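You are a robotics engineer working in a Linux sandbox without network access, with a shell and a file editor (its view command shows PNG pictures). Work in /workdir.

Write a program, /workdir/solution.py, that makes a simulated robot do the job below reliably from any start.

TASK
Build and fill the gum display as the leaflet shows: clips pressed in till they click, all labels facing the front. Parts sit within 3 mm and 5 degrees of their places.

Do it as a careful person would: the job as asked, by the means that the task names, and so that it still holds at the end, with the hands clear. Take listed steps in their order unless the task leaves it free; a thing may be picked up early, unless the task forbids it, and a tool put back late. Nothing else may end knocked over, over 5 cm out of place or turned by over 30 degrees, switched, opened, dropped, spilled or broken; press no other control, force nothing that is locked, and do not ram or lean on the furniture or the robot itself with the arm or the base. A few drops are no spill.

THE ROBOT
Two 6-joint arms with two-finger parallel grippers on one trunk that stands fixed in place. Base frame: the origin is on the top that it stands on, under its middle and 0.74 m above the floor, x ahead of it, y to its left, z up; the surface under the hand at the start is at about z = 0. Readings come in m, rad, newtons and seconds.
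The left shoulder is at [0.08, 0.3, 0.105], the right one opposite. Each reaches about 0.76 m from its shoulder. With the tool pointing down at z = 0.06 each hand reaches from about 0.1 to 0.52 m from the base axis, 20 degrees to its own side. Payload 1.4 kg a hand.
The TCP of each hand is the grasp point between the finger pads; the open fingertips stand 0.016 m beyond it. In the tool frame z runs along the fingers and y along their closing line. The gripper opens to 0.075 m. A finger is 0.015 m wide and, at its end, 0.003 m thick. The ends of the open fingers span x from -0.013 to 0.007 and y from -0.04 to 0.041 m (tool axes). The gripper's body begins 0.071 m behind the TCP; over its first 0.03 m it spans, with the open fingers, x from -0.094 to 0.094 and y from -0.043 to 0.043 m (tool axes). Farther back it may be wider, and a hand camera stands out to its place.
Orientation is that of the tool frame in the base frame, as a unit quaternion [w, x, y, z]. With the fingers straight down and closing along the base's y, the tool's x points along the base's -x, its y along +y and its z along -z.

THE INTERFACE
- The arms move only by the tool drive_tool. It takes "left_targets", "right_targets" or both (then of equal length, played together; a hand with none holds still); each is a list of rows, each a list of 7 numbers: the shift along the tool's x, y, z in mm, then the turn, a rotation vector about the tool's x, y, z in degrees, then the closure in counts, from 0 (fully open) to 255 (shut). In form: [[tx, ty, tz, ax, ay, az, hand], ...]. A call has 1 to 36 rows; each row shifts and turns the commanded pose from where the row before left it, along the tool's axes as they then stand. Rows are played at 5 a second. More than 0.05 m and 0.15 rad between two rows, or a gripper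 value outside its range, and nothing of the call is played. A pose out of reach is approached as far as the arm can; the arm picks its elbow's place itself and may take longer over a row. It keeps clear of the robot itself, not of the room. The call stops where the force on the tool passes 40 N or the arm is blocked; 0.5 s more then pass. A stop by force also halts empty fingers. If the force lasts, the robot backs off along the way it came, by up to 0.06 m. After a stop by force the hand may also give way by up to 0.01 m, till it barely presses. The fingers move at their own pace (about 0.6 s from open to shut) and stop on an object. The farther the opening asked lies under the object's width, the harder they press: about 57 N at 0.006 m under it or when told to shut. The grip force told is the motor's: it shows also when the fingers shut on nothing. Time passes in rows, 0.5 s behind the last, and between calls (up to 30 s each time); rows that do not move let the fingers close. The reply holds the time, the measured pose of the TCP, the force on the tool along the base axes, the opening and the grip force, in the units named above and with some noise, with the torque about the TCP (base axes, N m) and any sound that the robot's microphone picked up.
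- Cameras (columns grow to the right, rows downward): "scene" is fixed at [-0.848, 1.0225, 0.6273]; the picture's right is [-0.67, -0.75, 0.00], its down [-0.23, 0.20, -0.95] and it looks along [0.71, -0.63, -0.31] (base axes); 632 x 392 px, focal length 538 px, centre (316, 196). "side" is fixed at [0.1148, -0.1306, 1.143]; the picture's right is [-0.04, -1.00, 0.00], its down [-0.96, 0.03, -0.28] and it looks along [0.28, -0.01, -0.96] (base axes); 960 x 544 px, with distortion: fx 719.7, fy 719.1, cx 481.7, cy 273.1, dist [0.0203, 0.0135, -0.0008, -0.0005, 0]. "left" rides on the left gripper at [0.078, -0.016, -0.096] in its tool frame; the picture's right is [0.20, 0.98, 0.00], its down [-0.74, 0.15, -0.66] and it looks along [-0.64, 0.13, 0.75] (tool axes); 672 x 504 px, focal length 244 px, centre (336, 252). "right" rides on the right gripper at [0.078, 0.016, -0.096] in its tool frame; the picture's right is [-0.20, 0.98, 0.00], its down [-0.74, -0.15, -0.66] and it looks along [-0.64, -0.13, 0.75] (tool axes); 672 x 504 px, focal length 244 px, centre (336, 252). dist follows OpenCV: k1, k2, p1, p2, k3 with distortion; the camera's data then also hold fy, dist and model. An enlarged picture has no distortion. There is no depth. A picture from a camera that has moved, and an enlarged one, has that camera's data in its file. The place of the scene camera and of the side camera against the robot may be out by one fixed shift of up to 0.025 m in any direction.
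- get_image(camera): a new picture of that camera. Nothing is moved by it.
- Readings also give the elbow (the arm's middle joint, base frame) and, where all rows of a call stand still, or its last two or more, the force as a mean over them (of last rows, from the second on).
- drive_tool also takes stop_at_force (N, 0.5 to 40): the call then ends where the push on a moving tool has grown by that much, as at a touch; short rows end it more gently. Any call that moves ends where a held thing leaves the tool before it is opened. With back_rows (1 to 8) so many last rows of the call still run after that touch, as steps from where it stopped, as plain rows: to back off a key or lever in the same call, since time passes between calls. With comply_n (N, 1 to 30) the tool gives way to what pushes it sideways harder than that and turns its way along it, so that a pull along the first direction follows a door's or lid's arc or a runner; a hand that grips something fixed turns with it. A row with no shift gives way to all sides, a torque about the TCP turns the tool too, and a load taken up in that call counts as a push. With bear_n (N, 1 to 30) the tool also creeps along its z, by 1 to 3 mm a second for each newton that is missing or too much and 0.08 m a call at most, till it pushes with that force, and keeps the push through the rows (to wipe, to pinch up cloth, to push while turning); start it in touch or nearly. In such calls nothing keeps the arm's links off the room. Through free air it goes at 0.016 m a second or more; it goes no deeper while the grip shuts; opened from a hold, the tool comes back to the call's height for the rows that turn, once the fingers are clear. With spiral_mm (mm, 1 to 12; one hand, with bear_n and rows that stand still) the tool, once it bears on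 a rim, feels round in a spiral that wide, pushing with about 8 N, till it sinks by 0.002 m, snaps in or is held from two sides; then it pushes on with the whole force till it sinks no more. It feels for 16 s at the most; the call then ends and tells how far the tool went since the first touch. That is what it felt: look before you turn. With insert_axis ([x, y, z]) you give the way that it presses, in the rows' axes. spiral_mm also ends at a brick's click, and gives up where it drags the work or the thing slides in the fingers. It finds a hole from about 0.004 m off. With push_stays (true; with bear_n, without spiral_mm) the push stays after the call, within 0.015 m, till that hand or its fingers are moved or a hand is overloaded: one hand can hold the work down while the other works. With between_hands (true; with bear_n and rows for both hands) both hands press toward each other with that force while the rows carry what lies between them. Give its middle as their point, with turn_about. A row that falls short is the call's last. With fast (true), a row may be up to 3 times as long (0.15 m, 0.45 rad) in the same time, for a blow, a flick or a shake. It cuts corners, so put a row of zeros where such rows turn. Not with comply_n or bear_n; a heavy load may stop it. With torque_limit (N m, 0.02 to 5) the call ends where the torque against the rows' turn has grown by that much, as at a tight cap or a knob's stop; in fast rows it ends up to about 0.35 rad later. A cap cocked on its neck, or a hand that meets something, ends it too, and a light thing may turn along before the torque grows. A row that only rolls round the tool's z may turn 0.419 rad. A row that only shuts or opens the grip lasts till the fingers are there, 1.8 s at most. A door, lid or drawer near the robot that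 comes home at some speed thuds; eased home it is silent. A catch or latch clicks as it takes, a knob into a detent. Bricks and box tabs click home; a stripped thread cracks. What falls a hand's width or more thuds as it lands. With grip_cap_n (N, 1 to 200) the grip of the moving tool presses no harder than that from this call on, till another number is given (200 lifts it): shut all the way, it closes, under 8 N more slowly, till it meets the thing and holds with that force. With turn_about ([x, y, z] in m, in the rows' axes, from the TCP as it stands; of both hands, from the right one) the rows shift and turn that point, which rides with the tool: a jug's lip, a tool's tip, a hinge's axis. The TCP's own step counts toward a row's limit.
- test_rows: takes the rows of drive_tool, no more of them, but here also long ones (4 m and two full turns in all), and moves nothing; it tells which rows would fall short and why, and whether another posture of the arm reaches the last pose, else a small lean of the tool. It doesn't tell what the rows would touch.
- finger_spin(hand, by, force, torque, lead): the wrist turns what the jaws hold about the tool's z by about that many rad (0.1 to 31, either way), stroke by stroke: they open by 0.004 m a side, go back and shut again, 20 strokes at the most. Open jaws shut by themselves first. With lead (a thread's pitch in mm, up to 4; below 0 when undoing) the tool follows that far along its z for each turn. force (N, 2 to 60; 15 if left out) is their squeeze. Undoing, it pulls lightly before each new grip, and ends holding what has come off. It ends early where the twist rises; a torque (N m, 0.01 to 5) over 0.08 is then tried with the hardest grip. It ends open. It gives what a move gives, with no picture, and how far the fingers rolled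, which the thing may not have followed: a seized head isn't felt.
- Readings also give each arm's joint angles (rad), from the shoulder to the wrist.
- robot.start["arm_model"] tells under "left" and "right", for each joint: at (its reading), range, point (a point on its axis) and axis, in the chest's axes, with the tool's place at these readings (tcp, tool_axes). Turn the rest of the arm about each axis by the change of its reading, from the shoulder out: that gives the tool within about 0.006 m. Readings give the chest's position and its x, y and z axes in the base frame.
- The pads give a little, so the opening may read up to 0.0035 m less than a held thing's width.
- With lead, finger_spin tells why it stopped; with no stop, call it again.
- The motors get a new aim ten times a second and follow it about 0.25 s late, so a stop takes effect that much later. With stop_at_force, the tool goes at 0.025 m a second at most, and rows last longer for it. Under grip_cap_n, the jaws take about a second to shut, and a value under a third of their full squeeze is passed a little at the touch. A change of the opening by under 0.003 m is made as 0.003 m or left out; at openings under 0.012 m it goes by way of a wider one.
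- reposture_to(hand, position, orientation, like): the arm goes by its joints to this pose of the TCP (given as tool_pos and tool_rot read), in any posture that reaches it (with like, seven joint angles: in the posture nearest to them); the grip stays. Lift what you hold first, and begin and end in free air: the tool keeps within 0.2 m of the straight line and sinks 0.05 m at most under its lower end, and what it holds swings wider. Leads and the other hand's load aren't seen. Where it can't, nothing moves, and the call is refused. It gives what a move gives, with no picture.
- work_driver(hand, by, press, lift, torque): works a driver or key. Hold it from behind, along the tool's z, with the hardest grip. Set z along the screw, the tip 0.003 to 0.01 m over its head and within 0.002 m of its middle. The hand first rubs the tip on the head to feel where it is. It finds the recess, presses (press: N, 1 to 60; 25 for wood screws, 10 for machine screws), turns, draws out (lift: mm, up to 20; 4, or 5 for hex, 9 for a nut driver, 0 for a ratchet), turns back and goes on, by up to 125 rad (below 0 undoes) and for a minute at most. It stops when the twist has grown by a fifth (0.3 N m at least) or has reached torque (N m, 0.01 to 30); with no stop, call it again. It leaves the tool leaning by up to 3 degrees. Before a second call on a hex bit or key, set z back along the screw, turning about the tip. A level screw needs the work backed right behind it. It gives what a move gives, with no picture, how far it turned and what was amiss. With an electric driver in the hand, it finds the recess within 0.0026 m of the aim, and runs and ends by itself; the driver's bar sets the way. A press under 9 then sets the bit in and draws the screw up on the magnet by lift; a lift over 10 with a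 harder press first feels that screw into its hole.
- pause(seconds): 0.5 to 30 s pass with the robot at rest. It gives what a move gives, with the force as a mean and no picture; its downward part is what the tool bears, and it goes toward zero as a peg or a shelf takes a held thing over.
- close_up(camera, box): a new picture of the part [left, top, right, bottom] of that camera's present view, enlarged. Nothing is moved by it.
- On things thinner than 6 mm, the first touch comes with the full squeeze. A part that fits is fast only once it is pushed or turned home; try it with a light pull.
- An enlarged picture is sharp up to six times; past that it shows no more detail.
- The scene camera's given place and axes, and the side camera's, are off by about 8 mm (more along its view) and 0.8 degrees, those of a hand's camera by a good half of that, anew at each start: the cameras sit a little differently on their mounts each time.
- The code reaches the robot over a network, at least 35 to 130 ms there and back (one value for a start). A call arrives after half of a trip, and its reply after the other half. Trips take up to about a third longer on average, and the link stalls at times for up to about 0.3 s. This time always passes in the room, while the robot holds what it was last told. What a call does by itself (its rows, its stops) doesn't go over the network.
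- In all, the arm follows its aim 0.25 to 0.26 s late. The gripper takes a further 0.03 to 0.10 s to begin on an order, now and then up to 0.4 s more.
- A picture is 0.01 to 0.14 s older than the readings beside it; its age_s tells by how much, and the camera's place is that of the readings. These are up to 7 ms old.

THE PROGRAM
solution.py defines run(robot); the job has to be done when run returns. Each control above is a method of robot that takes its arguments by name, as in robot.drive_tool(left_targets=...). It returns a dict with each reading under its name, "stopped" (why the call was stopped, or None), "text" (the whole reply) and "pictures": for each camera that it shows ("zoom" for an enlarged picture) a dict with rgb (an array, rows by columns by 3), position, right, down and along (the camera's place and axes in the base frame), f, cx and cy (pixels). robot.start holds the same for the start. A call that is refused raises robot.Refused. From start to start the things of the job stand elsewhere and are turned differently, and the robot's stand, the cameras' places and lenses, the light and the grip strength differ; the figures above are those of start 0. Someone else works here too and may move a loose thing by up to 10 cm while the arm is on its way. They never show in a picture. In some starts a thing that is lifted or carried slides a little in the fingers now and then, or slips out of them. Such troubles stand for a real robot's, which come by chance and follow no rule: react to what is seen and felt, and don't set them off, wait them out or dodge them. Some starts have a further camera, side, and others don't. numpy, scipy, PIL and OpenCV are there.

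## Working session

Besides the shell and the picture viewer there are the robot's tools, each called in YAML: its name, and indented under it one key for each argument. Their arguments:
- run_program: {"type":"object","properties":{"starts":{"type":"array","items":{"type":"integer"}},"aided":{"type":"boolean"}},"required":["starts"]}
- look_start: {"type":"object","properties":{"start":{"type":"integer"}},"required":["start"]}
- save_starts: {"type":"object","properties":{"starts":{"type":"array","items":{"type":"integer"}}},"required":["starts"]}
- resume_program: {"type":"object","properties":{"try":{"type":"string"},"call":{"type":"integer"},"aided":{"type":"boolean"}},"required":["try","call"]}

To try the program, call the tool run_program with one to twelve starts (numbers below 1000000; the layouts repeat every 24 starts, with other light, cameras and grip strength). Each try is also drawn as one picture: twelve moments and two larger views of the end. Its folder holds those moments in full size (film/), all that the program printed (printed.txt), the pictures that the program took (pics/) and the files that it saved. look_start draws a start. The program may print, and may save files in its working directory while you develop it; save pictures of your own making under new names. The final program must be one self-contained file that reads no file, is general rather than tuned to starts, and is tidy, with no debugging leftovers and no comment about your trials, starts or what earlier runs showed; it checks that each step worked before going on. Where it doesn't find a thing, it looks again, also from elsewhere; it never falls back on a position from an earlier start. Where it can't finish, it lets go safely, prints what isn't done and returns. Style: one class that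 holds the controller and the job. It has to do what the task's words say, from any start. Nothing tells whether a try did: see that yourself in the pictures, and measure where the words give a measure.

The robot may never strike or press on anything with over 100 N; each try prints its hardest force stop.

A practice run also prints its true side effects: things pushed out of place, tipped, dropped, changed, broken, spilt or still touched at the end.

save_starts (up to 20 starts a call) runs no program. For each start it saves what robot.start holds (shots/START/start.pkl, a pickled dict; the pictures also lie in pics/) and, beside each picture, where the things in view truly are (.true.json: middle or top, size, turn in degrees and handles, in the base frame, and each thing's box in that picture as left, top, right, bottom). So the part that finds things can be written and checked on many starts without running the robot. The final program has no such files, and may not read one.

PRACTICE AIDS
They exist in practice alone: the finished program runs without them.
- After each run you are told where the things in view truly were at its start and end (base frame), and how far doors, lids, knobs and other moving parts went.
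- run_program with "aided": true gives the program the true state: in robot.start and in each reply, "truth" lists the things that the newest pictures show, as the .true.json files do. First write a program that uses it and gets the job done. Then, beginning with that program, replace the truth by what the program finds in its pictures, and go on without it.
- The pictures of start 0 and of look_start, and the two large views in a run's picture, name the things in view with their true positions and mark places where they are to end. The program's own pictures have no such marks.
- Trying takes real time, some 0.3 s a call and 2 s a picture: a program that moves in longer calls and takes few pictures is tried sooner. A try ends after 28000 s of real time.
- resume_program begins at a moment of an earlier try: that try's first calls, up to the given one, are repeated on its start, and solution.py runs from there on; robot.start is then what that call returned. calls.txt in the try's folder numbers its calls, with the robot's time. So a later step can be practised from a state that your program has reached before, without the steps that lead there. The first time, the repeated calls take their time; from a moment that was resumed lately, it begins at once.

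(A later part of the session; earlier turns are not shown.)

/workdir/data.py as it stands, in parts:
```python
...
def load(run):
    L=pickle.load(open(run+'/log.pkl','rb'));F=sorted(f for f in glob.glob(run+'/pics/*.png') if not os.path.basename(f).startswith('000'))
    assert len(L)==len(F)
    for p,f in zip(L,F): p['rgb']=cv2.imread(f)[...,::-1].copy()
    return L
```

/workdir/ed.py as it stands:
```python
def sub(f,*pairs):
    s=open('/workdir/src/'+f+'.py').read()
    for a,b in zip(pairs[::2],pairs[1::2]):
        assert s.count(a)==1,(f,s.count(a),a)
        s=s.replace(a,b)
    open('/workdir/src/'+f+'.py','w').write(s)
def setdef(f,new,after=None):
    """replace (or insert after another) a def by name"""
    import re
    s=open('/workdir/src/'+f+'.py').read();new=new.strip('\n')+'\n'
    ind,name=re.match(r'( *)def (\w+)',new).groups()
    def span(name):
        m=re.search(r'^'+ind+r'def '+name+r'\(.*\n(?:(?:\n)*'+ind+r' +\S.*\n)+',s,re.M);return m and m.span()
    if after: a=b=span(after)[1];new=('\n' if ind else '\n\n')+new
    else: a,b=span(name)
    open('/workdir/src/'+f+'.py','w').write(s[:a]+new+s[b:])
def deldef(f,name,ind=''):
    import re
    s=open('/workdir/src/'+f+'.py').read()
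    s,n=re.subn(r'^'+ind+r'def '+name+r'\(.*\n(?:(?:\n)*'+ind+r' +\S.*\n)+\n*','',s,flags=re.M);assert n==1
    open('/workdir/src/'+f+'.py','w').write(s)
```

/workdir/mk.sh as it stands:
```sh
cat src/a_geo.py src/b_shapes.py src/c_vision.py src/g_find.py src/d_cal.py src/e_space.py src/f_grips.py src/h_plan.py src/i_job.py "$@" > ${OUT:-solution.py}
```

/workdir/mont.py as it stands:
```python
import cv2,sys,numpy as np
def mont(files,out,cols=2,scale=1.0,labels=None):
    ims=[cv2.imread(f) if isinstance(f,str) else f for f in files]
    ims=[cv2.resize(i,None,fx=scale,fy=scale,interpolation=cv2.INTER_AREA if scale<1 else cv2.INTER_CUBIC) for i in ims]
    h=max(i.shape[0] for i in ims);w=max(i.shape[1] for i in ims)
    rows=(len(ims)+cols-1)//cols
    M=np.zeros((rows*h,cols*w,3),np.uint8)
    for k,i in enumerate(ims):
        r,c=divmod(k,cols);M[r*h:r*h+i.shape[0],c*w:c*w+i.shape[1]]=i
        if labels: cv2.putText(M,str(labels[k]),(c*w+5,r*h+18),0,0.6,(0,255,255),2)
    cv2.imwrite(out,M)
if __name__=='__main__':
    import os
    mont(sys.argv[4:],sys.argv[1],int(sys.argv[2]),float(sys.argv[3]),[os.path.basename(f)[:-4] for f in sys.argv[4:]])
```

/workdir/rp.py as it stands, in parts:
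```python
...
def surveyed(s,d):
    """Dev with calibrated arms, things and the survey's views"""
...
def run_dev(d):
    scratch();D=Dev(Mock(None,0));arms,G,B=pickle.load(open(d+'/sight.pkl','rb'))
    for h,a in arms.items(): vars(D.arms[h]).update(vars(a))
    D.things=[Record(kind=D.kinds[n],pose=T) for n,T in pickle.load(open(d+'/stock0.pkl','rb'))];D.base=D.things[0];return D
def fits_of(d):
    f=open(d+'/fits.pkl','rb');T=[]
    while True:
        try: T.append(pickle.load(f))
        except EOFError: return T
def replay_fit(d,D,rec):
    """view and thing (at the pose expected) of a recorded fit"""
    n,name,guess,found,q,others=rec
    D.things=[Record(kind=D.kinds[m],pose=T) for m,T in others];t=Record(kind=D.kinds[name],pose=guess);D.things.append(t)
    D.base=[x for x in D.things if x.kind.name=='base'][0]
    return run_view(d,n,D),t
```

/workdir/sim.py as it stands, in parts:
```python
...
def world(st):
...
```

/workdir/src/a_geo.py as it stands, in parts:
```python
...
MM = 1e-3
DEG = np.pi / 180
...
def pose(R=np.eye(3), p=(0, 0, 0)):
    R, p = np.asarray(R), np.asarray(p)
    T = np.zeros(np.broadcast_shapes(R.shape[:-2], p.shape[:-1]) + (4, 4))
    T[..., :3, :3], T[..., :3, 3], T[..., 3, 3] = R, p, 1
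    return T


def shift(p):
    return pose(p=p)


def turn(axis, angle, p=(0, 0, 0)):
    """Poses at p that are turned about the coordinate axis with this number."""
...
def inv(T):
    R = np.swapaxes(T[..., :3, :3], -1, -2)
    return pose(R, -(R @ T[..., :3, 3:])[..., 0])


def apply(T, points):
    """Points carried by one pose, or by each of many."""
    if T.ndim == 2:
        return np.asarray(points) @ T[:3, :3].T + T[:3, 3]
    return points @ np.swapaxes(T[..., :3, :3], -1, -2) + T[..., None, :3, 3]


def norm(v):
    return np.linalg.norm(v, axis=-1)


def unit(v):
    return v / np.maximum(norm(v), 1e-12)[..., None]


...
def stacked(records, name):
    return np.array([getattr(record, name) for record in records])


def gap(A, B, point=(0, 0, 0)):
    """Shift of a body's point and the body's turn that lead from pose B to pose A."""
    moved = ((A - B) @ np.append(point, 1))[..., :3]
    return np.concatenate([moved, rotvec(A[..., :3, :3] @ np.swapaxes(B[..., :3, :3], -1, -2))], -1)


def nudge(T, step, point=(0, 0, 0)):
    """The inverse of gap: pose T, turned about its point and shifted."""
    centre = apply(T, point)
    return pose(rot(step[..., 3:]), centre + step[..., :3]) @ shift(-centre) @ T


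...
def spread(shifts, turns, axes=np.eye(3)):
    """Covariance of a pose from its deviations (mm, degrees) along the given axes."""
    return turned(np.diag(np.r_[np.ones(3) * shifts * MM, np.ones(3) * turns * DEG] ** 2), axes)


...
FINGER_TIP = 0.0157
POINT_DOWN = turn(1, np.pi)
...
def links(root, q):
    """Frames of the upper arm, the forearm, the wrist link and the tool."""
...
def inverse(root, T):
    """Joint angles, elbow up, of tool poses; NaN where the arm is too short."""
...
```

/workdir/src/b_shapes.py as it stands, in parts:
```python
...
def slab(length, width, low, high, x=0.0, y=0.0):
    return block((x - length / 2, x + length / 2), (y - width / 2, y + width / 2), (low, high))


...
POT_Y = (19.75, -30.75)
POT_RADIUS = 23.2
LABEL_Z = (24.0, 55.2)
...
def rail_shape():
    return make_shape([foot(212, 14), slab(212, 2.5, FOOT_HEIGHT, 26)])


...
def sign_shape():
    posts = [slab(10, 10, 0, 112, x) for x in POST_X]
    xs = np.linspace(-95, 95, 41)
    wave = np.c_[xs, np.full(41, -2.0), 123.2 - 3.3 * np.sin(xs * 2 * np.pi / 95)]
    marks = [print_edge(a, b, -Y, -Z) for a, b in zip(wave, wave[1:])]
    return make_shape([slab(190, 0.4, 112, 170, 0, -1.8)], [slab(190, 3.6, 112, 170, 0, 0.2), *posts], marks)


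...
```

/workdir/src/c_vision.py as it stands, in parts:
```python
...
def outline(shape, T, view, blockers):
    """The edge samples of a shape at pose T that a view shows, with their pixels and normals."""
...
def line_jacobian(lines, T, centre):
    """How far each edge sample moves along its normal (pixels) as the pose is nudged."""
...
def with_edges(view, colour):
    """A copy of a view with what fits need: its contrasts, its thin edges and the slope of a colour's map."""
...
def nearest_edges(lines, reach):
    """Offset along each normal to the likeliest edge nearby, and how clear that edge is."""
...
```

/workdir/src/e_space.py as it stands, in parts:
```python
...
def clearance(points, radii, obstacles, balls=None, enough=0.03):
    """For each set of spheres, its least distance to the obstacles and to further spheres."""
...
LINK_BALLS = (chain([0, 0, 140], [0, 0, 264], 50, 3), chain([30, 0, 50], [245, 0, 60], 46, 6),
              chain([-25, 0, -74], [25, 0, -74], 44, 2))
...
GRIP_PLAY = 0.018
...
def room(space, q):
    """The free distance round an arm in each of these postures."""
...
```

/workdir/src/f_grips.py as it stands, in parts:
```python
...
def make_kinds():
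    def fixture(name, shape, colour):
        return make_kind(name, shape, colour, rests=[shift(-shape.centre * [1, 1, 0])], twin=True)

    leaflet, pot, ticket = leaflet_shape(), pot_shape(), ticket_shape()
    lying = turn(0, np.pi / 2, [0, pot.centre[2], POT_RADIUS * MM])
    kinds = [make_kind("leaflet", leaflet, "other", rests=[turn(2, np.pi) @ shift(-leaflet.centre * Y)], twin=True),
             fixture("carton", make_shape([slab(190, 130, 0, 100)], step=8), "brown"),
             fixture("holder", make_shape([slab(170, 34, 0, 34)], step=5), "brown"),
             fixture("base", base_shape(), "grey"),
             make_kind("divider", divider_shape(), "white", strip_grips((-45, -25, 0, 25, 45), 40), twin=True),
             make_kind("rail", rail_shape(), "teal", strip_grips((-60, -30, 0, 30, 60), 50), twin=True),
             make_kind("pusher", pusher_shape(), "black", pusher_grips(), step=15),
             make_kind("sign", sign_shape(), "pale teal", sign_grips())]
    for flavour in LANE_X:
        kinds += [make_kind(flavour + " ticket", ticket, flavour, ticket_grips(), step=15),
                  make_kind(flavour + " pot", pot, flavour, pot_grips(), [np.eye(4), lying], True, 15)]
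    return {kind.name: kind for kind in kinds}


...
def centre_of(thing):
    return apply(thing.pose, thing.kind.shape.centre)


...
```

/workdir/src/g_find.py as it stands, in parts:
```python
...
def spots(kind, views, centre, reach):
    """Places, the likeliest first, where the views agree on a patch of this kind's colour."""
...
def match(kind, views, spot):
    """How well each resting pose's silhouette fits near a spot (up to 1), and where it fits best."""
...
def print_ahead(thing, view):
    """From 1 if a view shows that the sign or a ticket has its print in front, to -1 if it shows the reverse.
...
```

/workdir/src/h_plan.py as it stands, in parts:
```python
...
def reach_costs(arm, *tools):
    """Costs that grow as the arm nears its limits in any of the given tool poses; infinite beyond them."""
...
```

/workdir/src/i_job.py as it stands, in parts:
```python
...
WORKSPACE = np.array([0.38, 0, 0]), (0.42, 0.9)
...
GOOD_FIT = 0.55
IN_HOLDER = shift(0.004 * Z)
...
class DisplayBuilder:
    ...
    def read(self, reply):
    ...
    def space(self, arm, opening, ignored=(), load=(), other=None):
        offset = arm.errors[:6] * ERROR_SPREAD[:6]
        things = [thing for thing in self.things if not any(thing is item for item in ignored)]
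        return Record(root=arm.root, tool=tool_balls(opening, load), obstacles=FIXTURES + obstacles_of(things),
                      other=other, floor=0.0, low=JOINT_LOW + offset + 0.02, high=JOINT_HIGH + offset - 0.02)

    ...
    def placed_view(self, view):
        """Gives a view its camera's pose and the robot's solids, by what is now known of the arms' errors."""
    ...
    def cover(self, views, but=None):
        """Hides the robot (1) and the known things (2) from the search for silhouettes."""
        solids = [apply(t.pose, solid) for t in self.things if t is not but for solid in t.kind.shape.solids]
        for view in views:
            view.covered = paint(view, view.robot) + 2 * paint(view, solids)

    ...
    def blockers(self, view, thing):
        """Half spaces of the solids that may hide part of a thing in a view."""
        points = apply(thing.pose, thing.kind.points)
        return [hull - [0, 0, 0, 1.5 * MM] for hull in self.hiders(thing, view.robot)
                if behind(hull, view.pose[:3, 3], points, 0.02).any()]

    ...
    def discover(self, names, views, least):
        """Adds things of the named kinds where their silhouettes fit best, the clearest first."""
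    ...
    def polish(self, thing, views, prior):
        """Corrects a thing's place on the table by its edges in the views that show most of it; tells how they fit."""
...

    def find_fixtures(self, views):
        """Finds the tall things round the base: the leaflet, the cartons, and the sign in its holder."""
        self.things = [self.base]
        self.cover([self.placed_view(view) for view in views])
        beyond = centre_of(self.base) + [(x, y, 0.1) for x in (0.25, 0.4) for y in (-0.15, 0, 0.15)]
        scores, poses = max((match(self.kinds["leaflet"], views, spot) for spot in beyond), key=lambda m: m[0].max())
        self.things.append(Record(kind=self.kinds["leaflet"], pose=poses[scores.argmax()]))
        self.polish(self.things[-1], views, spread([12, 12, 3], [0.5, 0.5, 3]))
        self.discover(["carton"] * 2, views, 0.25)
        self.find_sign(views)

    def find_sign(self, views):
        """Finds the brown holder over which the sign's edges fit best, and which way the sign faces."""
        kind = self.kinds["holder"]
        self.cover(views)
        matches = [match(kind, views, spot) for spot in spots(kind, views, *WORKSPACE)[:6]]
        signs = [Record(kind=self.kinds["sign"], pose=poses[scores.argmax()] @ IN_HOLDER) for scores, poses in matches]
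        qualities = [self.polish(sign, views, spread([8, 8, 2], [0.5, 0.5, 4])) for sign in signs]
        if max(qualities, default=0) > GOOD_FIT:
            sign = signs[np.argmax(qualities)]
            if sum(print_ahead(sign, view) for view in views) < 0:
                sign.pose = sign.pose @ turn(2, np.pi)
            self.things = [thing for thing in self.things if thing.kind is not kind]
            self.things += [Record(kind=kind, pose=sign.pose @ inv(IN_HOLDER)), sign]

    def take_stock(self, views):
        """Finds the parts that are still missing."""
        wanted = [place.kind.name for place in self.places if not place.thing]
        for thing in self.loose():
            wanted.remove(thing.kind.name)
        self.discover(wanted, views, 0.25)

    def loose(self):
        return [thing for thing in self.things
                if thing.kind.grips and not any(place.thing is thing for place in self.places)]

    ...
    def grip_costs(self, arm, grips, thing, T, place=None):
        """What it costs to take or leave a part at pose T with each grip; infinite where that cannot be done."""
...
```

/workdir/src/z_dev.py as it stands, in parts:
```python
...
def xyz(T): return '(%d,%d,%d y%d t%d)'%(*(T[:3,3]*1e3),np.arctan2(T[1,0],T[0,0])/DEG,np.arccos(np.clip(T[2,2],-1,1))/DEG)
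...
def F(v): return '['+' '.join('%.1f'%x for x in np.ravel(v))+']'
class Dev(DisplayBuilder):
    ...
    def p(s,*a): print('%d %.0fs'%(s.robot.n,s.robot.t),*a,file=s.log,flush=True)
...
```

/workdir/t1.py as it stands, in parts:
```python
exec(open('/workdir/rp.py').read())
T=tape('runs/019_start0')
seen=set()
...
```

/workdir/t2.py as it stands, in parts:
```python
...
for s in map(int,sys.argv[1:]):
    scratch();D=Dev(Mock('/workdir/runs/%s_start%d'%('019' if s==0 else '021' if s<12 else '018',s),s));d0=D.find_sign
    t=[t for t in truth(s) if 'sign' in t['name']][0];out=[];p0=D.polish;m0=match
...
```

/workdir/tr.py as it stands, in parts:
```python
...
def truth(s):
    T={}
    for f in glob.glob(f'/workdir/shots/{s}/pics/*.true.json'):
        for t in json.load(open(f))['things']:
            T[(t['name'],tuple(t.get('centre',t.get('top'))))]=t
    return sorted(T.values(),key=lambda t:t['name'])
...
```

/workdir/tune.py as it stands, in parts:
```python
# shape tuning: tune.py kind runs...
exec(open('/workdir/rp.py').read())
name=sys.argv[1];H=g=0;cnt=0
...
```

View /tmp/m.png

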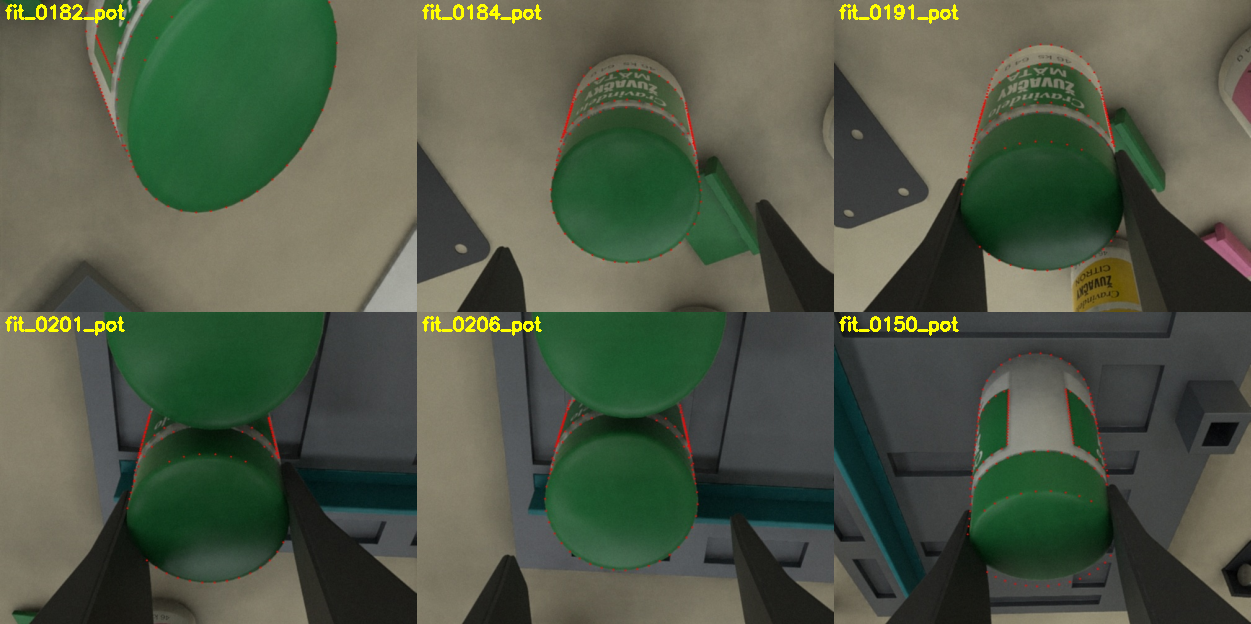

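```bash
cd /workdir && cp -r src old/src_ctx6 && head -c 700 shots/0/pics/000_side.true.json; echo; cat tr.py; grep -n "fit . sign" runs/023_start1/log.txt | tail -12 | cut -c1-130; grep "leaflet" runs/023_start9/log.txt | cut -c1-150 | head -7; python - <<'E'
import json
for s in range(24):
    import glob
    for f in sorted(glob.glob(f'shots/{s}/pics/*.true.json')):
        j=json.load(open(f));j=j if isinstance(j,list) else j.get('things',j)
        l=[t for t in j if 'leaflet' in t['name'] or 'instr' in t['name']]
        if l: print(s,l[0]);break
E
```

```text
{"time_s": 0.0, "things": [{"name": "display base", "centre": [0.434, -0.169, 0.019], "size": [0.236, 0.212, 0.038], "yaw": -76.0, "tilt": 0, "foot_top_z": [0.0, 0.038], "box": [409, 210, 586, 371]}, {"name": "mint gum pot", "centre": [0.428, -0.362, 0.038], "size": [0.046, 0.046, 0.076], "yaw": -100.0, "tilt": 0, "foot_top_z": [0.0, 0.076], "box": [600, 263, 637, 303]}, {"name": "mint gum pot", "centre": [0.33, -0.359, 0.038], "size": [0.046, 0.046, 0.076], "yaw": 28.0, "tilt": 0, "foot_top_z": [0.0, 0.076], "box": [603, 324, 641, 362]}, {"name": "strawberry gum pot", "centre": [0.18, -0.268, 0.038], "size": [0.046, 0.046, 0.076], "yaw": -176.0, "tilt": 0, "foot_top_z": [0.0, 0.076], "box":
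import json,glob
def truth(s):
    T={}
    for f in glob.glob(f'/workdir/shots/{s}/pics/*.true.json'):
        for t in json.load(open(f))['things']:
            T[(t['name'],tuple(t.get('centre',t.get('top'))))]=t
    return sorted(T.values(),key=lambda t:t['name'])
if __name__=='__main__':
    import collections
    A=collections.defaultdict(list)
    for s in range(24):
        for t in truth(s):
            A[t['name']].append((s,t))
    for n in A:
        print(n,set(tuple(t['size']) for s,t in A[n]), set(k for s,t in A[n] for k in t))
        print('  ','; '.join(f"{s}:{int(t['centre'][0]*1000)},{int(t['centre'][1]*1000)},{int(t['centre'][2]*1000)} y{int(t['yaw'])} t{t['tilt']}" for s,t in A[n]))
181:223 368s    fit r sign q0.83 [-0.6 0.3 1.7 -1.1 -0.2 -0.5] sd [0.4 0.5 0.5 0.1 0.1 0.0]
184:231 376s    fit r sign q0.81 [0.4 0.6 1.9 0.5 -0.5 0.0] sd [0.2 0.2 0.2 0.1 0.1 0.0]
186:233 379s    fit r sign q0.86 [-1.3 0.3 1.7 0.5 -0.2 0.4] sd [0.1 0.3 0.1 0.1 0.0 0.1]
187:235 385s    fit l sign q0.82 [0.1 0.8 2.4 1.2 0.2 -0.3] sd [0.0 0.2 0.2 0.1 0.1 0.0]
189:237 387s    fit l sign q0.76 [-0.8 3.5 -0.1 -0.7 -0.1 1.0] sd [0.7 1.2 0.6 0.2 0.1 0.2]
192:249 403s    fit l sign q0.76 [1.4 -3.6 -1.3 0.6 0.3 0.2] sd [0.5 0.8 0.3 0.2 0.1 0.1]
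194:251 405s    fit l sign q0.75 [1.0 -1.6 -0.3 -0.4 -0.3 0.1] sd [0.4 0.9 0.4 0.2 0.1 0.0]
198:255 411s    fit l sign q0.82 [-0.6 0.2 -0.6 -0.4 -0.3 0.2] sd [0.4 0.9 0.3 0.2 0.1 0.0]
201:257 411s    fit r sign q0.76 [0.0 -3.8 -0.7 -0.8 0.3 -0.6] sd [0.1 0.1 0.1 0.1 0.1 0.1]
207:266 427s    fit l sign q0.80 [-0.4 0.1 -0.3 -0.4 -0.3 0.2] sd [0.4 1.0 0.3 0.2 0.1 0.0]
210:268 427s    fit r sign q0.78 [0.5 -4.7 0.3 -1.0 0.0 -0.4] sd [0.1 0.1 0.2 0.1 0.1 0.1]
215:275 437s    fit r sign q0.82 [-0.4 -0.6 1.3 -0.4 0.5 -0.2] sd [0.1 0.1 0.2 0.1 0.1 0.1]
40 60s    fit l leaflet q0.22 [-0.4 18.8 3.2 0.3 -0.2 -2.5] sd [2.2 1.8 2.9 0.8 0.9 0.7]
40 60s    fit l leaflet q0.28 [11.6 11.9 -0.1 -0.1 0.1 -0.5] sd [1.9 1.3 2.3 0.8 0.9 0.9]
40 60s    fit r leaflet q0.32 [-30.9 5.6 -1.0 -0.3 0.4 2.4] sd [1.9 1.4 2.8 0.3 0.5 0.2]
64 118s    fit l leaflet q0.25 [2.4 18.7 2.3 0.3 -0.1 -0.5] sd [2.4 1.9 3.0 0.8 0.9 0.8]
64 118s    fit l leaflet q0.25 [21.9 20.1 3.7 -0.3 0.1 -1.2] sd [2.0 1.4 2.3 0.8 0.9 1.0]
64 118s    fit r leaflet q0.33 [-31.4 7.1 -1.7 -0.3 0.3 2.5] sd [1.9 1.4 2.8 0.3 0.5 0.2]
64 118s stock 23 base(272,-226,0 y-9 t0) leaflet(750,136,0 y-120 t0) carton(633,285,0 y82 t0) carton(598,-726,0 y97 t0) holder(294,-626,0 y178 t0) sig
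```

```bash
cd /workdir && cat > t4.py <<'E'
exec(open('/workdir/rp.py').read())
for s in range(24):
    S=pickle.load(open(f'/workdir/worlds/{s}/stock0.pkl','rb'))
    print(s,*[n[:2]+xyz(T).replace(' t0','') for n,T in S if n in('base','leaflet','carton','sign')])
E
python t4.py
```

```text
0 ba(434,-167,0 y-75) le(578,-71,0 y-81) ca(623,421,0 y90) ca(738,-590,0 y105) si(427,-540,4 y-173)
1 ba(353,-87,0 y-72) le(536,2,0 y-75) ca(526,467,0 y97) ca(755,-518,0 y105) si(445,-518,4 y-165)
2 ba(415,197,0 y2) le(574,65,0 y-101) ca(569,-349,0 y82) ca(831,636,0 y75) si(298,-182,4 y165)
3 ba(410,-137,0 y-100) le(546,-145,0 y-100) ca(569,-672,0 y90) ca(726,331,0 y75) si(283,-539,4 y171)
4 ba(303,256,0 y-6) le(633,-15,0 y-45) ca(616,-331,0 y90) ca(752,672,0 y82) si(330,-200,4 y172)
5 ba(364,-213,0 y2) le(561,-177,0 y-90) ca(651,303,0 y90) ca(662,-708,0 y97) si(359,-635,4 y-178)
6 ba(408,-231,0 y-87) le(549,-228,0 y-84) ca(605,285,0 y90) ca(690,-715,0 y105) si(390,-670,4 y-174)
7 ba(402,-284,0 y-88) le(543,-206,0 y-84) ca(651,288,0 y90) ca(698,-726,0 y97) si(395,-663,4 y-176)
8 ba(440,-234,0 y-75) le(578,-139,0 y-75) ca(569,367,0 y97) ca(790,-618,0 y112) si(483,-609,4 y-166)
9 ba(272,-226,0 y-9) le(745,125,0 y-120) ca(598,-726,0 y97) ca(633,295,0 y82) si(294,-626,4 y178)
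10 ba(328,-132,0 y4) le(571,-116,0 y-81) ca(633,403,0 y90) ca(720,-608,0 y97) si(408,-550,4 y-174)
EXC FileNotFoundError [Errno 2] No such file or directory: '/workdir/worlds/11/stock0.pkl' 
  <module>:3 S=pickle.load(open(f'/workdir/worlds/{s}/stock0.pkl','rb'))
```

```bash
cd /workdir && cp runs/023_start11/{stock0,sight}.pkl worlds/11/ && python t4.py | tail -13; for d in runs/023_* runs/018_*; do echo -n "${d#*start}: "; grep "fit . leaflet" $d/log.txt | tail -3 | awk '{printf "%s ",$6}'; done; python mont.py /tmp/m.png 2 0.8 shots/9/pics/000_scene.png shots/4/pics/000_scene.png
```

```text
11 ba(379,-92,0 y-75) le(566,-143,0 y-77) ca(533,467,0 y97) ca(765,-518,0 y112) si(451,-510,3 y-166)
12 ba(271,-192,0 y-1) le(536,-158,0 y-87) ca(641,306,0 y90) ca(633,-708,0 y97) si(334,-624,4 y179)
13 ba(379,-56,0 y-97) le(514,-111,0 y-96) ca(533,-600,0 y82) ca(719,403,0 y75) si(244,-464,4 y169)
14 ba(370,-140,0 y-91) le(763,50,0 y-92) ca(659,360,0 y90) ca(630,-654,0 y90) si(326,-561,4 y178)
15 ba(413,-185,0 y-88) le(552,-168,0 y-84) ca(616,377,0 y90) ca(726,-636,0 y105) si(419,-593,4 y-173)
16 ba(387,-83,0 y-97) le(554,-9,0 y-88) ca(651,439,0 y90) ca(654,-582,0 y97) si(347,-501,3 y-179)
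17 ba(274,-99,0 y18) le(585,-64,0 y-80) ca(587,493,0 y97) ca(789,-500,0 y105) si(479,-487,4 y-167)
18 ba(404,-189,0 y-89) le(595,-137,0 y-82) ca(641,352,0 y97) ca(762,-654,0 y105) si(453,-612,3 y-173)
19 ba(362,-145,0 y-82) le(522,-144,0 y-83) ca(544,439,0 y97) ca(690,-572,0 y105) si(381,-536,4 y-170)
20 ba(357,-216,0 y-80) le(522,-198,0 y-80) ca(541,349,0 y97) ca(719,-643,0 y105) si(417,-626,4 y-170)
21 ba(433,-205,0 y-75) le(574,-169,0 y-78) ca(559,357,0 y105) ca(805,-626,0 y112) si(494,-627,4 y-166)
22 ba(420,-207,0 y-83) le(586,-189,0 y-81) ca(641,324,0 y90) ca(744,-679,0 y105) si(435,-628,4 y-174)
23 ba(421,-222,0 y-83) le(588,-204,0 y-81) ca(641,316,0 y90) ca(744,-690,0 y105) si(430,-643,4 y-173)
0: q0.85 q0.73 q0.72 1: q0.90 q0.74 q0.74 10: q0.81 q0.79 q0.65 11: q0.68 q0.71 q0.61 18: q0.83 q0.76 q0.73 2: q0.84 q0.71 q0.77 3: q0.81 q0.81 q0.51 4: q0.32 q0.24 q0.29 5: q0.75 q0.86 q0.64 7: q0.68 q0.78 q0.59 8: q0.75 q0.76 q0.67 9: q0.25 q0.25 q0.33 12: q0.86 q0.76 q0.77 13: q0.86 q0.80 q0.69 14: q0.46 q0.54 q0.60 15: q0.82 q0.76 q0.64 16: q0.88 q0.70 q0.81 17: q0.79 q0.85 q0.80 18: q0.84 q0.74 q0.75 19: q0.59 q0.82 q0.56 20: q0.83 q0.93 q0.63 21: q0.82 q0.83 q0.61 22: q0.82 q0.90 q0.71 23: q0.90 q0.86 q0.64 
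```

View /tmp/m.png

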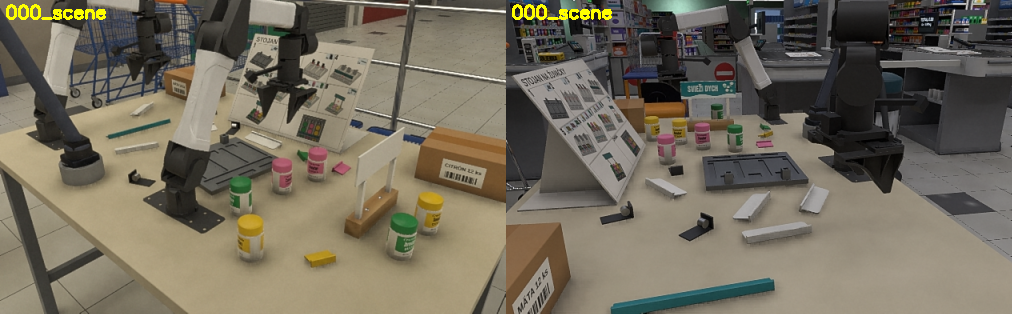

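```bash
cd /workdir && cat > t5.py <<'E'
exec(open('/workdir/rp.py').read())
def sdir(s): return '/workdir/runs/'+('019' if s==0 else '021' if s<12 else '018')+'_start%d'%s
for s in map(int,sys.argv[1:]):
    D,V=surveyed(s,sdir(s));D.things=[D.base];D.cover([D.placed_view(v) for v in V]);k=D.kinds['leaflet']
    for col in ('other','white'):
        k.colour=col;t0=time.time()
        beyond = centre_of(D.base) + [(x, y, 0.1) for x in (0.25, 0.4) for y in (-0.15, 0, 0.15)]
        out=[]
        for sp in beyond:
            sc,P=match(k,V,sp);t=Record(kind=k,pose=P[sc.argmax()]);q=D.polish(t,V,spread([12, 12, 3], [0.5, 0.5, 3]))
            out.append('%.2f q%.2f%s'%(sc.max(),q,xyz(t.pose).replace(' t0','').replace(',0 ',' ')))
        print(s,col,*out,'%.0fs'%(time.time()-t0))
E
python t5.py 4 9 & python t5.py 14 19; wait
```

```text
4 other 0.27 q0.27(621,-36 y-38) 0.23 q0.27(647,41 y-49) 0.14 q0.32(605,285 y-119) 0.29 q0.29(633,-12 y-46) 0.26 q0.29(608,38 y-41) 0.24 q0.27(751,480 y-60) 3s
4 white 0.27 q0.74(589,155 y-98) 0.22 q0.75(583,155 y-98) 0.06 q0.47(602,259 y-99) 0.30 q0.74(584,154 y-98) 0.26 q0.74(588,155 y-98) 0.11 q0.56(602,259 y-98) 3s
9 other 0.16 q0.20(623,-443 y-144) 0.21 q0.46(636,41 y-156) 0.20 q0.49(652,51 y-156) 0.14 q0.77(522,-225 y-89) 0.22 q0.47(658,49 y-156) 0.25 q0.28(743,127 y-120) 3s
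9 white 0.18 q0.81(515,-217 y-89) 0.20 q0.81(514,-215 y-89) 0.21 q0.82(514,-215 y-89) 0.18 q0.75(519,-215 y-89) 0.18 q0.32(573,-45 y-138) 0.23 q0.83(515,-212 y-89) 3s
14 other 0.20 q0.38(633,-74 y-136) 0.23 q0.61(508,-194 y-90) 0.27 q0.25(702,136 y-50) 0.19 q0.47(529,-250 y-69) 0.23 q0.55(510,-184 y-90) 0.29 q0.51(770,50 y-92) 3s
14 white 0.20 q0.80(505,-263 y-90) 0.20 q0.81(503,-260 y-90) 0.15 q0.56(508,-148 y-90) 0.13 q0.42(588,-465 y-62) 0.15 q0.42(586,-30 y-158) 0.16 q0.47(508,-146 y-90) 3s
19 other 0.28 q0.76(523,-155 y-83) 0.31 q0.75(523,-155 y-83) 0.33 q0.74(523,-156 y-83) 0.29 q0.78(523,-156 y-83) 0.33 q0.73(523,-155 y-83) 0.36 q0.72(523,-145 y-83) 3s
19 white 0.26 q0.75(519,-155 y-83) 0.28 q0.75(520,-155 y-83) 0.28 q0.76(522,-155 y-83) 0.21 q0.69(524,-155 y-83) 0.27 q0.72(523,-157 y-83) 0.30 q0.63(522,-143 y-83) 3s
```

```bash
cd /workdir && python - <<'E'
from ed import *
sub('b_shapes','slab(212, 2.5,','slab(212, 2.6,','POT_RADIUS = 23.2','POT_RADIUS = 23.1',
 '[slab(190, 0.4, 112, 170, 0, -1.8)], [slab(190, 3.6, 112, 170, 0, 0.2), *posts], marks)','[slab(189.5, 0.4, 112, 170, 0, -1.8)], [slab(189.5, 3.6, 112, 170, 0, 0.2), *posts], marks)')
sub('f_grips','leaflet, "other"','leaflet, "white"')
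setdef('i_job','''
    def clearest(self, kind, views, matches, prior, offset=np.eye(4)):
        """Of the things that these matches of silhouettes point to, the one whose edges fit best, and how well."""
        things = [Record(kind=kind, pose=poses[scores.argmax()] @ offset) for scores, poses in matches]
        rated = [(thing, self.polish(thing, views, prior)) for thing in things]
        return max(rated, key=lambda item: item[1], default=(None, 0))
''',after='polish')
setdef('i_job','''
    def find_fixtures(self, views):
        """Finds the tall things round the base: the leaflet, the cartons, and the sign in its holder."""
        self.things, kind = [self.base], self.kinds["leaflet"]
        self.cover([self.placed_view(view) for view in views])
        beyond = centre_of(self.base) + [(x, y, 0.1) for x in (0.25, 0.4) for y in (-0.15, 0, 0.15)]
        matches = [match(kind, views, spot) for spot in beyond]
        self.things.append(self.clearest(kind, views, matches, spread([12, 12, 3], [0.5, 0.5, 3]))[0])
        self.discover(["carton"] * 2, views, 0.25)
        self.find_sign(views)
''')
setdef('i_job','''
    def find_sign(self, views):
        """Finds the brown holder over which the sign's edges fit best, and which way the sign faces."""
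        kind = self.kinds["holder"]
        self.cover(views)
        matches = [match(kind, views, spot) for spot in spots(kind, views, *WORKSPACE)[:6]]
        sign, quality = self.clearest(self.kinds["sign"], views, matches, spread([8, 8, 2], [0.5, 0.5, 4]), IN_HOLDER)
        if quality > GOOD_FIT:
            if sum(print_ahead(sign, view) for view in views) < 0:
                sign.pose = sign.pose @ turn(2, np.pi)
            self.things += [Record(kind=kind, pose=sign.pose @ inv(IN_HOLDER)), sign]
''')
E
cat > t5.py <<'E'
exec(open('/workdir/rp.py').read())
def sdir(s): return '/workdir/runs/'+('019' if s==0 else '021' if s<12 else '018')+'_start%d'%s
for s in map(int,sys.argv[1:]):
    D,V=surveyed(s,sdir(s));Q=[];c=D.clearest
    def cl(*a): r=c(*a);Q.append(r[1]);return r
    D.clearest=cl;D.find_fixtures(V);D.take_stock(V)
    os.system('cp stock0.pkl /workdir/worlds/%d/'%s)
    bad=[t['name']+str(t['centre']) for t in truth(s) if min(norm(centre_of(x)[:2]-t['centre'][:2]) for x in D.things if x.kind.name.split()[-1] in t['name'])>.012]
    print(s,len(D.things),xyz(D.things[1].pose),np.round(Q,2),*bad,flush=True)
E
python t5.py 0 1 2 3 4 5 6 7 8 9 10 11 & python t5.py 12 13 14 15 16 17 18 19 20 21 22 23; wait
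```

```text
12 23 (531,-157,0 y-87 t0) [0.83 0.8 ]
0 23 (573,-70,0 y-82 t0) [0.77 0.8 ]
13 23 (509,-112,0 y-96 t0) [0.84 0.77]
1 23 (534,0,0 y-75 t0) [0.79 0.74]
2 23 (574,65,0 y-102 t0) [0.77 0.83]
14 23 (506,-267,0 y-90 t0) [0.81 0.81]
15 23 (551,-168,0 y-83 t0) [0.82 0.81]
3 23 (543,-154,0 y-100 t0) [0.76 0.83]
16 23 (552,-8,0 y-88 t0) [0.82 0.78]
4 23 (583,155,0 y-98 t0) [0.75 0.8 ]
5 23 (558,-173,0 y-91 t0) [0.81 0.81]
17 23 (585,-64,0 y-80 t0) [0.82 0.82]
6 23 (545,-227,0 y-83 t0) [0.8  0.83]
18 23 (593,-139,0 y-82 t0) [0.75 0.82]
7 23 (543,-209,0 y-84 t0) [0.79 0.77]
19 23 (523,-156,0 y-83 t0) [0.78 0.76]
8 23 (578,-139,0 y-75 t0) [0.8  0.79]
20 23 (522,-198,0 y-80 t0) [0.8 0.8]
9 23 (519,-215,0 y-89 t0) [0.82 0.84]
21 23 (570,-169,0 y-78 t0) [0.74 0.71]
10 23 (564,-119,0 y-82 t0) [0.81 0.82]
22 23 (581,-193,0 y-81 t0) [0.85 0.77]
EXC FileNotFoundError [Errno 2] No such file or directory: '/workdir/runs/021_start11/stock0.pkl' 
  <module>:4 D,V=surveyed(s,sdir(s));Q=[];c=D.clearest 
  surveyed:48 
23 23 (586,-201,0 y-81 t0) [0.81 0.8 ]
```

```bash
cd /workdir && sed -i "s/'019' if s==0 else/'019' if s==0 else '023' if s==11 else/" t5.py && python t5.py 11 && cat > map.py <<'E'
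exec(open('/workdir/rp.py').read())
K=make_kinds();ims=[]
for a in sys.argv[1:]:
    S=pickle.load(open(f'/workdir/worlds/{a}/stock0.pkl' if a.isdigit() else a,'rb'));im=np.full((330,640,3),235,np.uint8);k=390
    P=lambda p:np.int32(np.c_[300-p[:,1]*k,325-p[:,0]*k]*8)
    for n,T in S:
        c={'mint':(0,160,0),'stra':(150,80,230),'lemo':(0,200,230),'divi':(255,150,100),'push':(0,0,0),'rail':(140,140,0),'sign':(200,200,0)}.get(n[:4],(150,150,150))
        for s in K[n].shape.solids[::-1]: h=cv2.convexHull(P(apply(T,s)));cv2.fillConvexPoly(im,h,c,cv2.LINE_AA,3);cv2.polylines(im,[h],True,(60,60,60),1,cv2.LINE_AA,3)
    for y in (.3,-.3): cv2.circle(im,tuple(P(np.array([[.06,y]]))[0]),int(.05*k*8),(0,0,200),1,cv2.LINE_AA,3)
    cv2.putText(im,a[-20:],(5,25),0,.8,(0,0,0),2);ims.append(im)
if len(ims)%2: ims.append(ims[0]*0)
cv2.imwrite('/tmp/m.png',np.vstack([np.hstack(ims[i:i+2]) for i in range(0,len(ims),2)]))
E
python map.py 2 6 13 17 21 23
```

```text
11 23 (560,-160,0 y-77 t0) [0.78 0.74]
```

View /tmp/m.png

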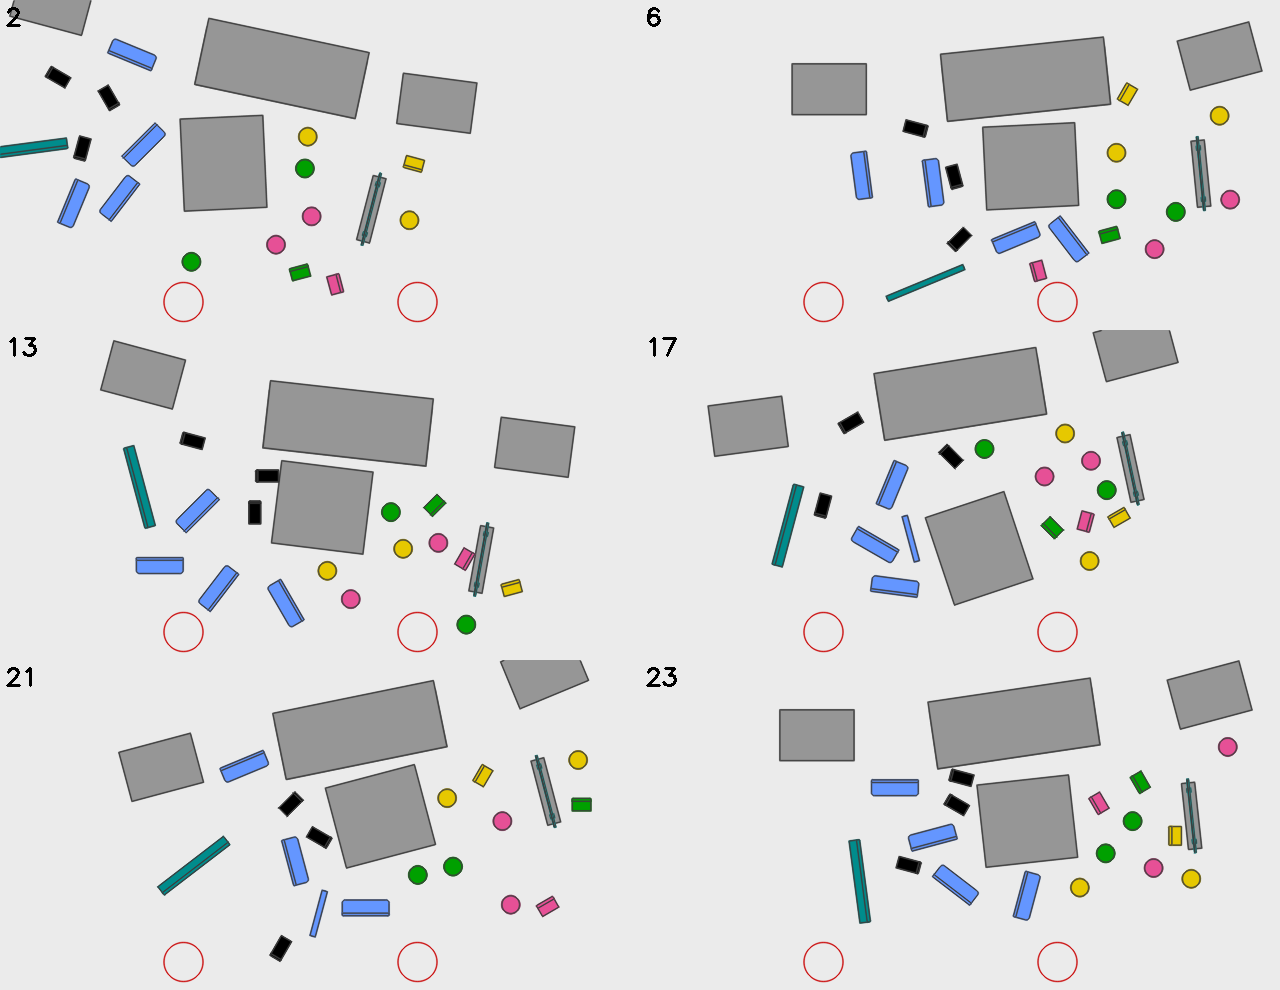

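```bash
cd /workdir && cat > t6.py <<'E'
__name__='x';exec(open('/workdir/sim.py').read())
make_stations=lambda *a:None
def skew(g,t,yaw,lean):
    T=t.pose@g.pose;across=unit(np.cross(Z,T[:3,1]))
    rise=max(0,(g.width+GRIP_PLAY)/2*abs(np.sin(lean*DEG))-.004) if 'pot' not in t.kind.name else 0
    T=nudge(nudge(T,np.r_[0,0,0,lean*DEG*across],FINGER_TIP*Z),np.r_[0,0,rise,0,0,yaw*DEG],FINGER_TIP*Z)
    return Record(**{**vars(g),'pose':inv(t.pose)@T})
for s in map(int,sys.argv[1:]):
    D=world(s)
    for pl in D.places:
        c=[t for t in D.loose() if t.kind is pl.kind]
        def cost(t,G=None): return min(D.grip_costs(a,G or t.kind.grips,t,t.pose).min() for a in D.arms.values())
        t=min(c,key=cost)
        if cost(t)>3:
            print(s,t.kind.name,xyz(t.pose),'%.1f'%cost(t),end=' | w/o: ')
            all_=D.things
            for o in all_:
                if o is not t and norm(centre_of(o)-centre_of(t))<.35:
                    D.things=[x for x in all_ if x is not o];k=cost(t)
                    if k<3: print(o.kind.name,'%.1f'%k,end=', ')
            D.things=all_;R=[]
            for w in set(stacked(t.kind.grips,'width')):
              r=[]
              for yaw,lean in product((0,-15,15,-30,30,-45,45) if 'pot' not in t.kind.name else [0],(0,-10,10,-20,20,-30,30,-40,40)):
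                k=cost(t,[skew(g,t,yaw,lean) for g in t.kind.grips if g.width==w])
                if k<4: r.append((abs(yaw)+1.5*abs(lean),'y%d l%d %.1f'%(yaw,lean,k)))
              if r: print('\n     w%.1f'%(w*1e3),*[x[1]+';' for x in sorted(r)[:4]],end='')
            print(flush=True)
        pl.thing=t;t.pose=D.base.pose@pl.pose
E
python t6.py 0 1 2 3 4 5 6 7 8 9 10 11 > /tmp/a.txt & python t6.py 12 13 14 15 16 17 18 19 20 21 22 23 > /tmp/b.txt; wait; cat /tmp/a.txt /tmp/b.txt
```

```text
2 divider (676,438,7 y67 t99) inf | w/o: 
     w4.8 y-15 l10 0.5; y-30 l0 0.5; y-15 l20 0.4; y-30 l10 0.4;
2 pusher (651,646,12 y-30 t90) inf | w/o: 
     w30.0 y0 l20 0.8; y0 l30 0.6; y-15 l30 0.7; y0 l40 0.6;
6 lemon ticket (600,-466,7 y-30 t103) inf | w/o: lemon pot 0.6, 
     w48.0 y-30 l0 3.5;
     w4.8 y-15 l0 0.8; y0 l10 2.0; y-15 l-10 0.7; y-15 l10 1.5;
6 lemon pot (537,-715,0 y90 t0) inf | w/o: sign 0.4, 
11 strawberry ticket (530,-396,7 y-120 t99) inf | w/o: mint pot 0.5, 
     w48.0 y15 l0 0.7; y-45 l0 0.5;
     w4.8 y0 l-20 0.8; y0 l20 0.6; y15 l10 2.9; y-15 l-20 2.9;
13 strawberry ticket (239,-434,7 y150 t103) inf | w/o: sign 2.4, 
     w4.8 y15 l0 1.8;
17 pusher (581,254,12 y29 t90) inf | w/o: carton 0.5, 
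     w30.0 y0 l-10 0.7; y15 l0 0.4; y-15 l-10 1.4; y-15 l10 0.8;
21 divider (578,150,7 y-67 t99) inf | w/o: carton 0.4, 
     w4.8 y-15 l0 1.3; y0 l-10 0.8; y15 l0 2.8; y-15 l-10 0.7;
21 lemon pot (578,-712,0 y-137 t0) inf | w/o: sign 1.2, 
23 pusher (540,-25,12 y-14 t90) 7.6 | w/o: leaflet 1.8, 
     w30.0 y0 l10 3.5; y0 l-20 1.3; y0 l20 1.0; y-15 l-20 1.1;
23 lemon ticket (383,-586,7 y0 t103) inf | w/o: sign 1.5, 
     w4.8 y0 l20 0.6; y-15 l20 3.0; y0 l30 0.7; y15 l20 0.8;
23 strawberry pot (611,-736,0 y-45 t0) inf | w/o: 
```

```bash
cd /workdir && cat > t7.py <<'E'
__name__='x';exec(open('/workdir/sim.py').read())
make_stations=lambda *a:None
for s,xy in ((6,(.537,-.715)),(21,(.578,-.712)),(23,(.611,-.736))):
    D=world(s);t=min(D.things,key=lambda t:norm(centre_of(t)[:2]-xy));a=D.arms['right']
    D.things=[x for x in D.things if x is t or not x.kind.grips or x.kind.name=='sign']
    rng=np.random.default_rng(0);N=200000
    for leanmax in (0,15,30,45):
        yaw,tilt,lean,z,depth=rng.uniform([0,-100,-leanmax,64,2],[360,100,leanmax,70,8],(N,5)).T
        T=shift(t.pose[:3,3]+np.outer(z,Z)*MM)@turn(2,yaw*DEG)@turn(0,lean*DEG)@turn(1,tilt*DEG)@POINT_DOWN@shift(np.outer(depth*MM-FINGER_TIP,Z))
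        ok=np.isfinite(reach_costs(a,T,shift(.02*Z)@T));q=inverse(a.root,T[ok])[:2500]
        sp=D.space(a,.06,[t]);r=room(sp,q);k=r.argmax()
        fr=links(a.root,q[k]);per=[clearance(apply(F_,b[:,:3]),b[:,3],sp.obstacles) for F_,b in zip(fr,(*LINK_BALLS,sp.tool))]
        print(s,leanmax,ok.sum(),'room %.1f'%(r[k]*1e3),'n>2mm',(r>.002).sum(),F(np.array([yaw,tilt,lean,z,depth])[:,ok][:,k]),F(np.array(per)*1e3),F(q[k]/DEG))
E
python t7.py; ls runs/023_start8/film | head -20
```

```text
6 0 16863 room 8.2 n>2mm 33 [11.8 -66.6 0.0 69.5 6.2] [30.0 17.9 16.5 8.2] [-52.5 66.3 34.0 35.7 -55.3 -40.3]
6 15 16929 room 10.0 n>2mm 22 [9.3 -67.9 6.7 69.4 5.3] [30.0 12.7 23.1 10.6] [-53.1 67.8 32.2 34.9 -56.8 -32.4]
6 30 18545 room 7.1 n>2mm 24 [197.5 45.8 14.9 68.2 5.0] [30.0 8.0 7.1 7.4] [-53.6 66.4 36.6 46.9 -37.8 113.1]
6 45 22956 room 6.3 n>2mm 6 [201.2 45.3 19.4 69.0 3.1] [30.0 8.3 10.0 6.3] [-53.9 66.7 35.8 46.6 -38.3 107.7]
21 0 14418 room 17.6 n>2mm 56 [5.5 -64.7 0.0 67.9 4.2] [30.0 17.6 17.8 25.4] [-48.7 65.6 35.6 28.9 -46.8 -31.3]
21 15 14359 room 15.7 n>2mm 34 [16.1 -64.0 -13.0 65.8 3.3] [30.0 18.8 16.5 20.2] [-48.9 66.6 33.5 33.3 -50.2 -50.2]
21 30 15330 room 15.7 n>2mm 24 [12.7 -65.8 -7.4 68.9 2.6] [30.0 20.0 20.1 28.0] [-49.3 66.8 33.4 31.7 -50.9 -42.6]
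21 45 18737 room 13.3 n>2mm 17 [3.4 -64.3 0.9 65.8 6.0] [30.0 13.3 15.2 20.0] [-48.3 64.4 38.6 26.2 -45.0 -28.8]
23 0 9797 room 7.2 n>2mm 24 [286.1 -69.5 0.0 69.3 6.2] [30.0 30.0 10.6 14.3] [-30.3 70.9 32.0 15.0 40.5 17.7]
23 15 9751 room 10.1 n>2mm 19 [281.3 -68.2 7.1 69.2 2.7] [30.0 30.0 10.9 12.9] [-30.2 71.2 30.1 18.9 42.0 27.6]
23 30 10140 room 7.1 n>2mm 7 [273.2 -65.8 20.0 68.8 3.4] [30.0 30.0 7.1 7.3] [-30.6 70.2 31.6 20.4 43.2 43.8]
23 45 11661 room 6.1 n>2mm 4 [274.1 -66.4 20.0 64.9 2.4] [30.0 30.0 7.1 6.1] [-30.6 68.3 36.7 16.3 42.8 42.8]
00_0s.png
01_30s.png
02_58s.png
03_92s.png
04_121s.png
05_171s.png
06_214s.png
07_277s.png
08_341s.png
09_425s.png
10_526s.png
11_627s.png
```

```bash
cd /workdir && cat > t8.py <<'E'
exec(open('/workdir/rp.py').read())
src=open('/workdir/src/c_vision.py').read()
old=refine
def new(shape, start, guess, prior, view, blockers):
    T, stiffness = start, np.linalg.inv(np.pad(prior, (0, 1)) + np.diag([0] * 6 + [SWELL ** 2]))
    for reach in (4, 3, 2.5, 2, 2):
        lines = outline(shape, T, view, blockers)
        if len(lines.points) < 12:
            return Record(pose=guess, guess=guess, quality=0.0, covariance=prior)
        J = line_jacobian(lines, T, shape.centre)
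        J = np.c_[J, norm(J[:, :3]) * lines.rim]
        offset, clarity = nearest_edges(lines, reach)
        scale = np.maximum(reach / 2.5, 0.3 * MM * norm(J[:, :3]))
        pull, step = stiffness[:, :6] @ gap(guess, T, shape.centre), np.zeros(7)
        for _ in range(5):
            weight = clarity / (1 + ((offset - J @ step) / scale) ** 2) ** 2 / scale ** 2
            information = J.T @ (J * weight[:, None]) + stiffness
            step = np.linalg.solve(information, J.T @ (weight * offset) + pull)
        T = nudge(T, step[:6], shape.centre)
    quality = np.mean(clarity * np.exp(-0.5 * ((offset - J @ step) / scale) ** 2))
    return Record(pose=T, guess=guess, quality=quality, covariance=np.linalg.inv(information)[:6, :6],g=step[6],px=np.median(norm(J[:,:3]))*MM)
import collections
R=collections.defaultdict(list)
for d in ['019_start0']+['023_start%d'%s for s in (0,1,3,4,5,8,10,11)]:
    d='/workdir/runs/'+d
    if not os.path.exists(d+'/fits.pkl'): continue
    D=run_dev(d)
    for rec in fits_of(d):
        if rec[0]<66 or rec[4]<.6: continue
        v,t=replay_fit(d,D,rec);k=t.kind;B=D.blockers(v,t);v=with_edges(v,'dark' if k.name=='base' else k.colour);P=spread(8,4)
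        ray=unit(apply(rec[3],k.shape.centre)-v.pose[:3,3]);SWELL=.07*MM
        a,b=old(k.shape,rec[3],rec[3],P,v,B),new(k.shape,rec[3],rec[3],P,v,B)
        if not b.quality: continue
        R[k.name.split()[-1]].append([gap(f.pose,rec[2],k.shape.centre)[:3]@ray/MM for f in (a,b)]+[(ray@f.covariance[:3,:3]@ray*6)**.5/MM for f in (a,b)]+[b.g/MM,b.g/MM*b.px,a.quality,b.quality])
for k,r in R.items(): r=np.array(r);print(k,len(r),'med',np.median(r,0),'mad',1.48*np.median(abs(r-np.median(r,0)),0))
E
python t8.py
```

```text
rail 155 med [0.44 0.46 4.51 4.83 0.01 0.03 0.87 0.87] mad [3.26 3.74 4.57 4.31 0.06 0.19 0.08 0.07]
base 355 med [-0.04 -0.06  0.26  0.26 -0.03 -0.04  0.86  0.86] mad [0.45 0.47 0.14 0.15 0.04 0.07 0.05 0.05]
pot 285 med [-1.07 -1.05  0.55  0.75 -0.01 -0.05  0.84  0.84] mad [1.92 1.96 0.16 0.24 0.03 0.16 0.05 0.05]
sign 129 med [-0.45 -0.47  1.36  1.42  0.02  0.05  0.81  0.82] mad [1.66 1.8  1.34 1.54 0.04 0.09 0.08 0.08]
```

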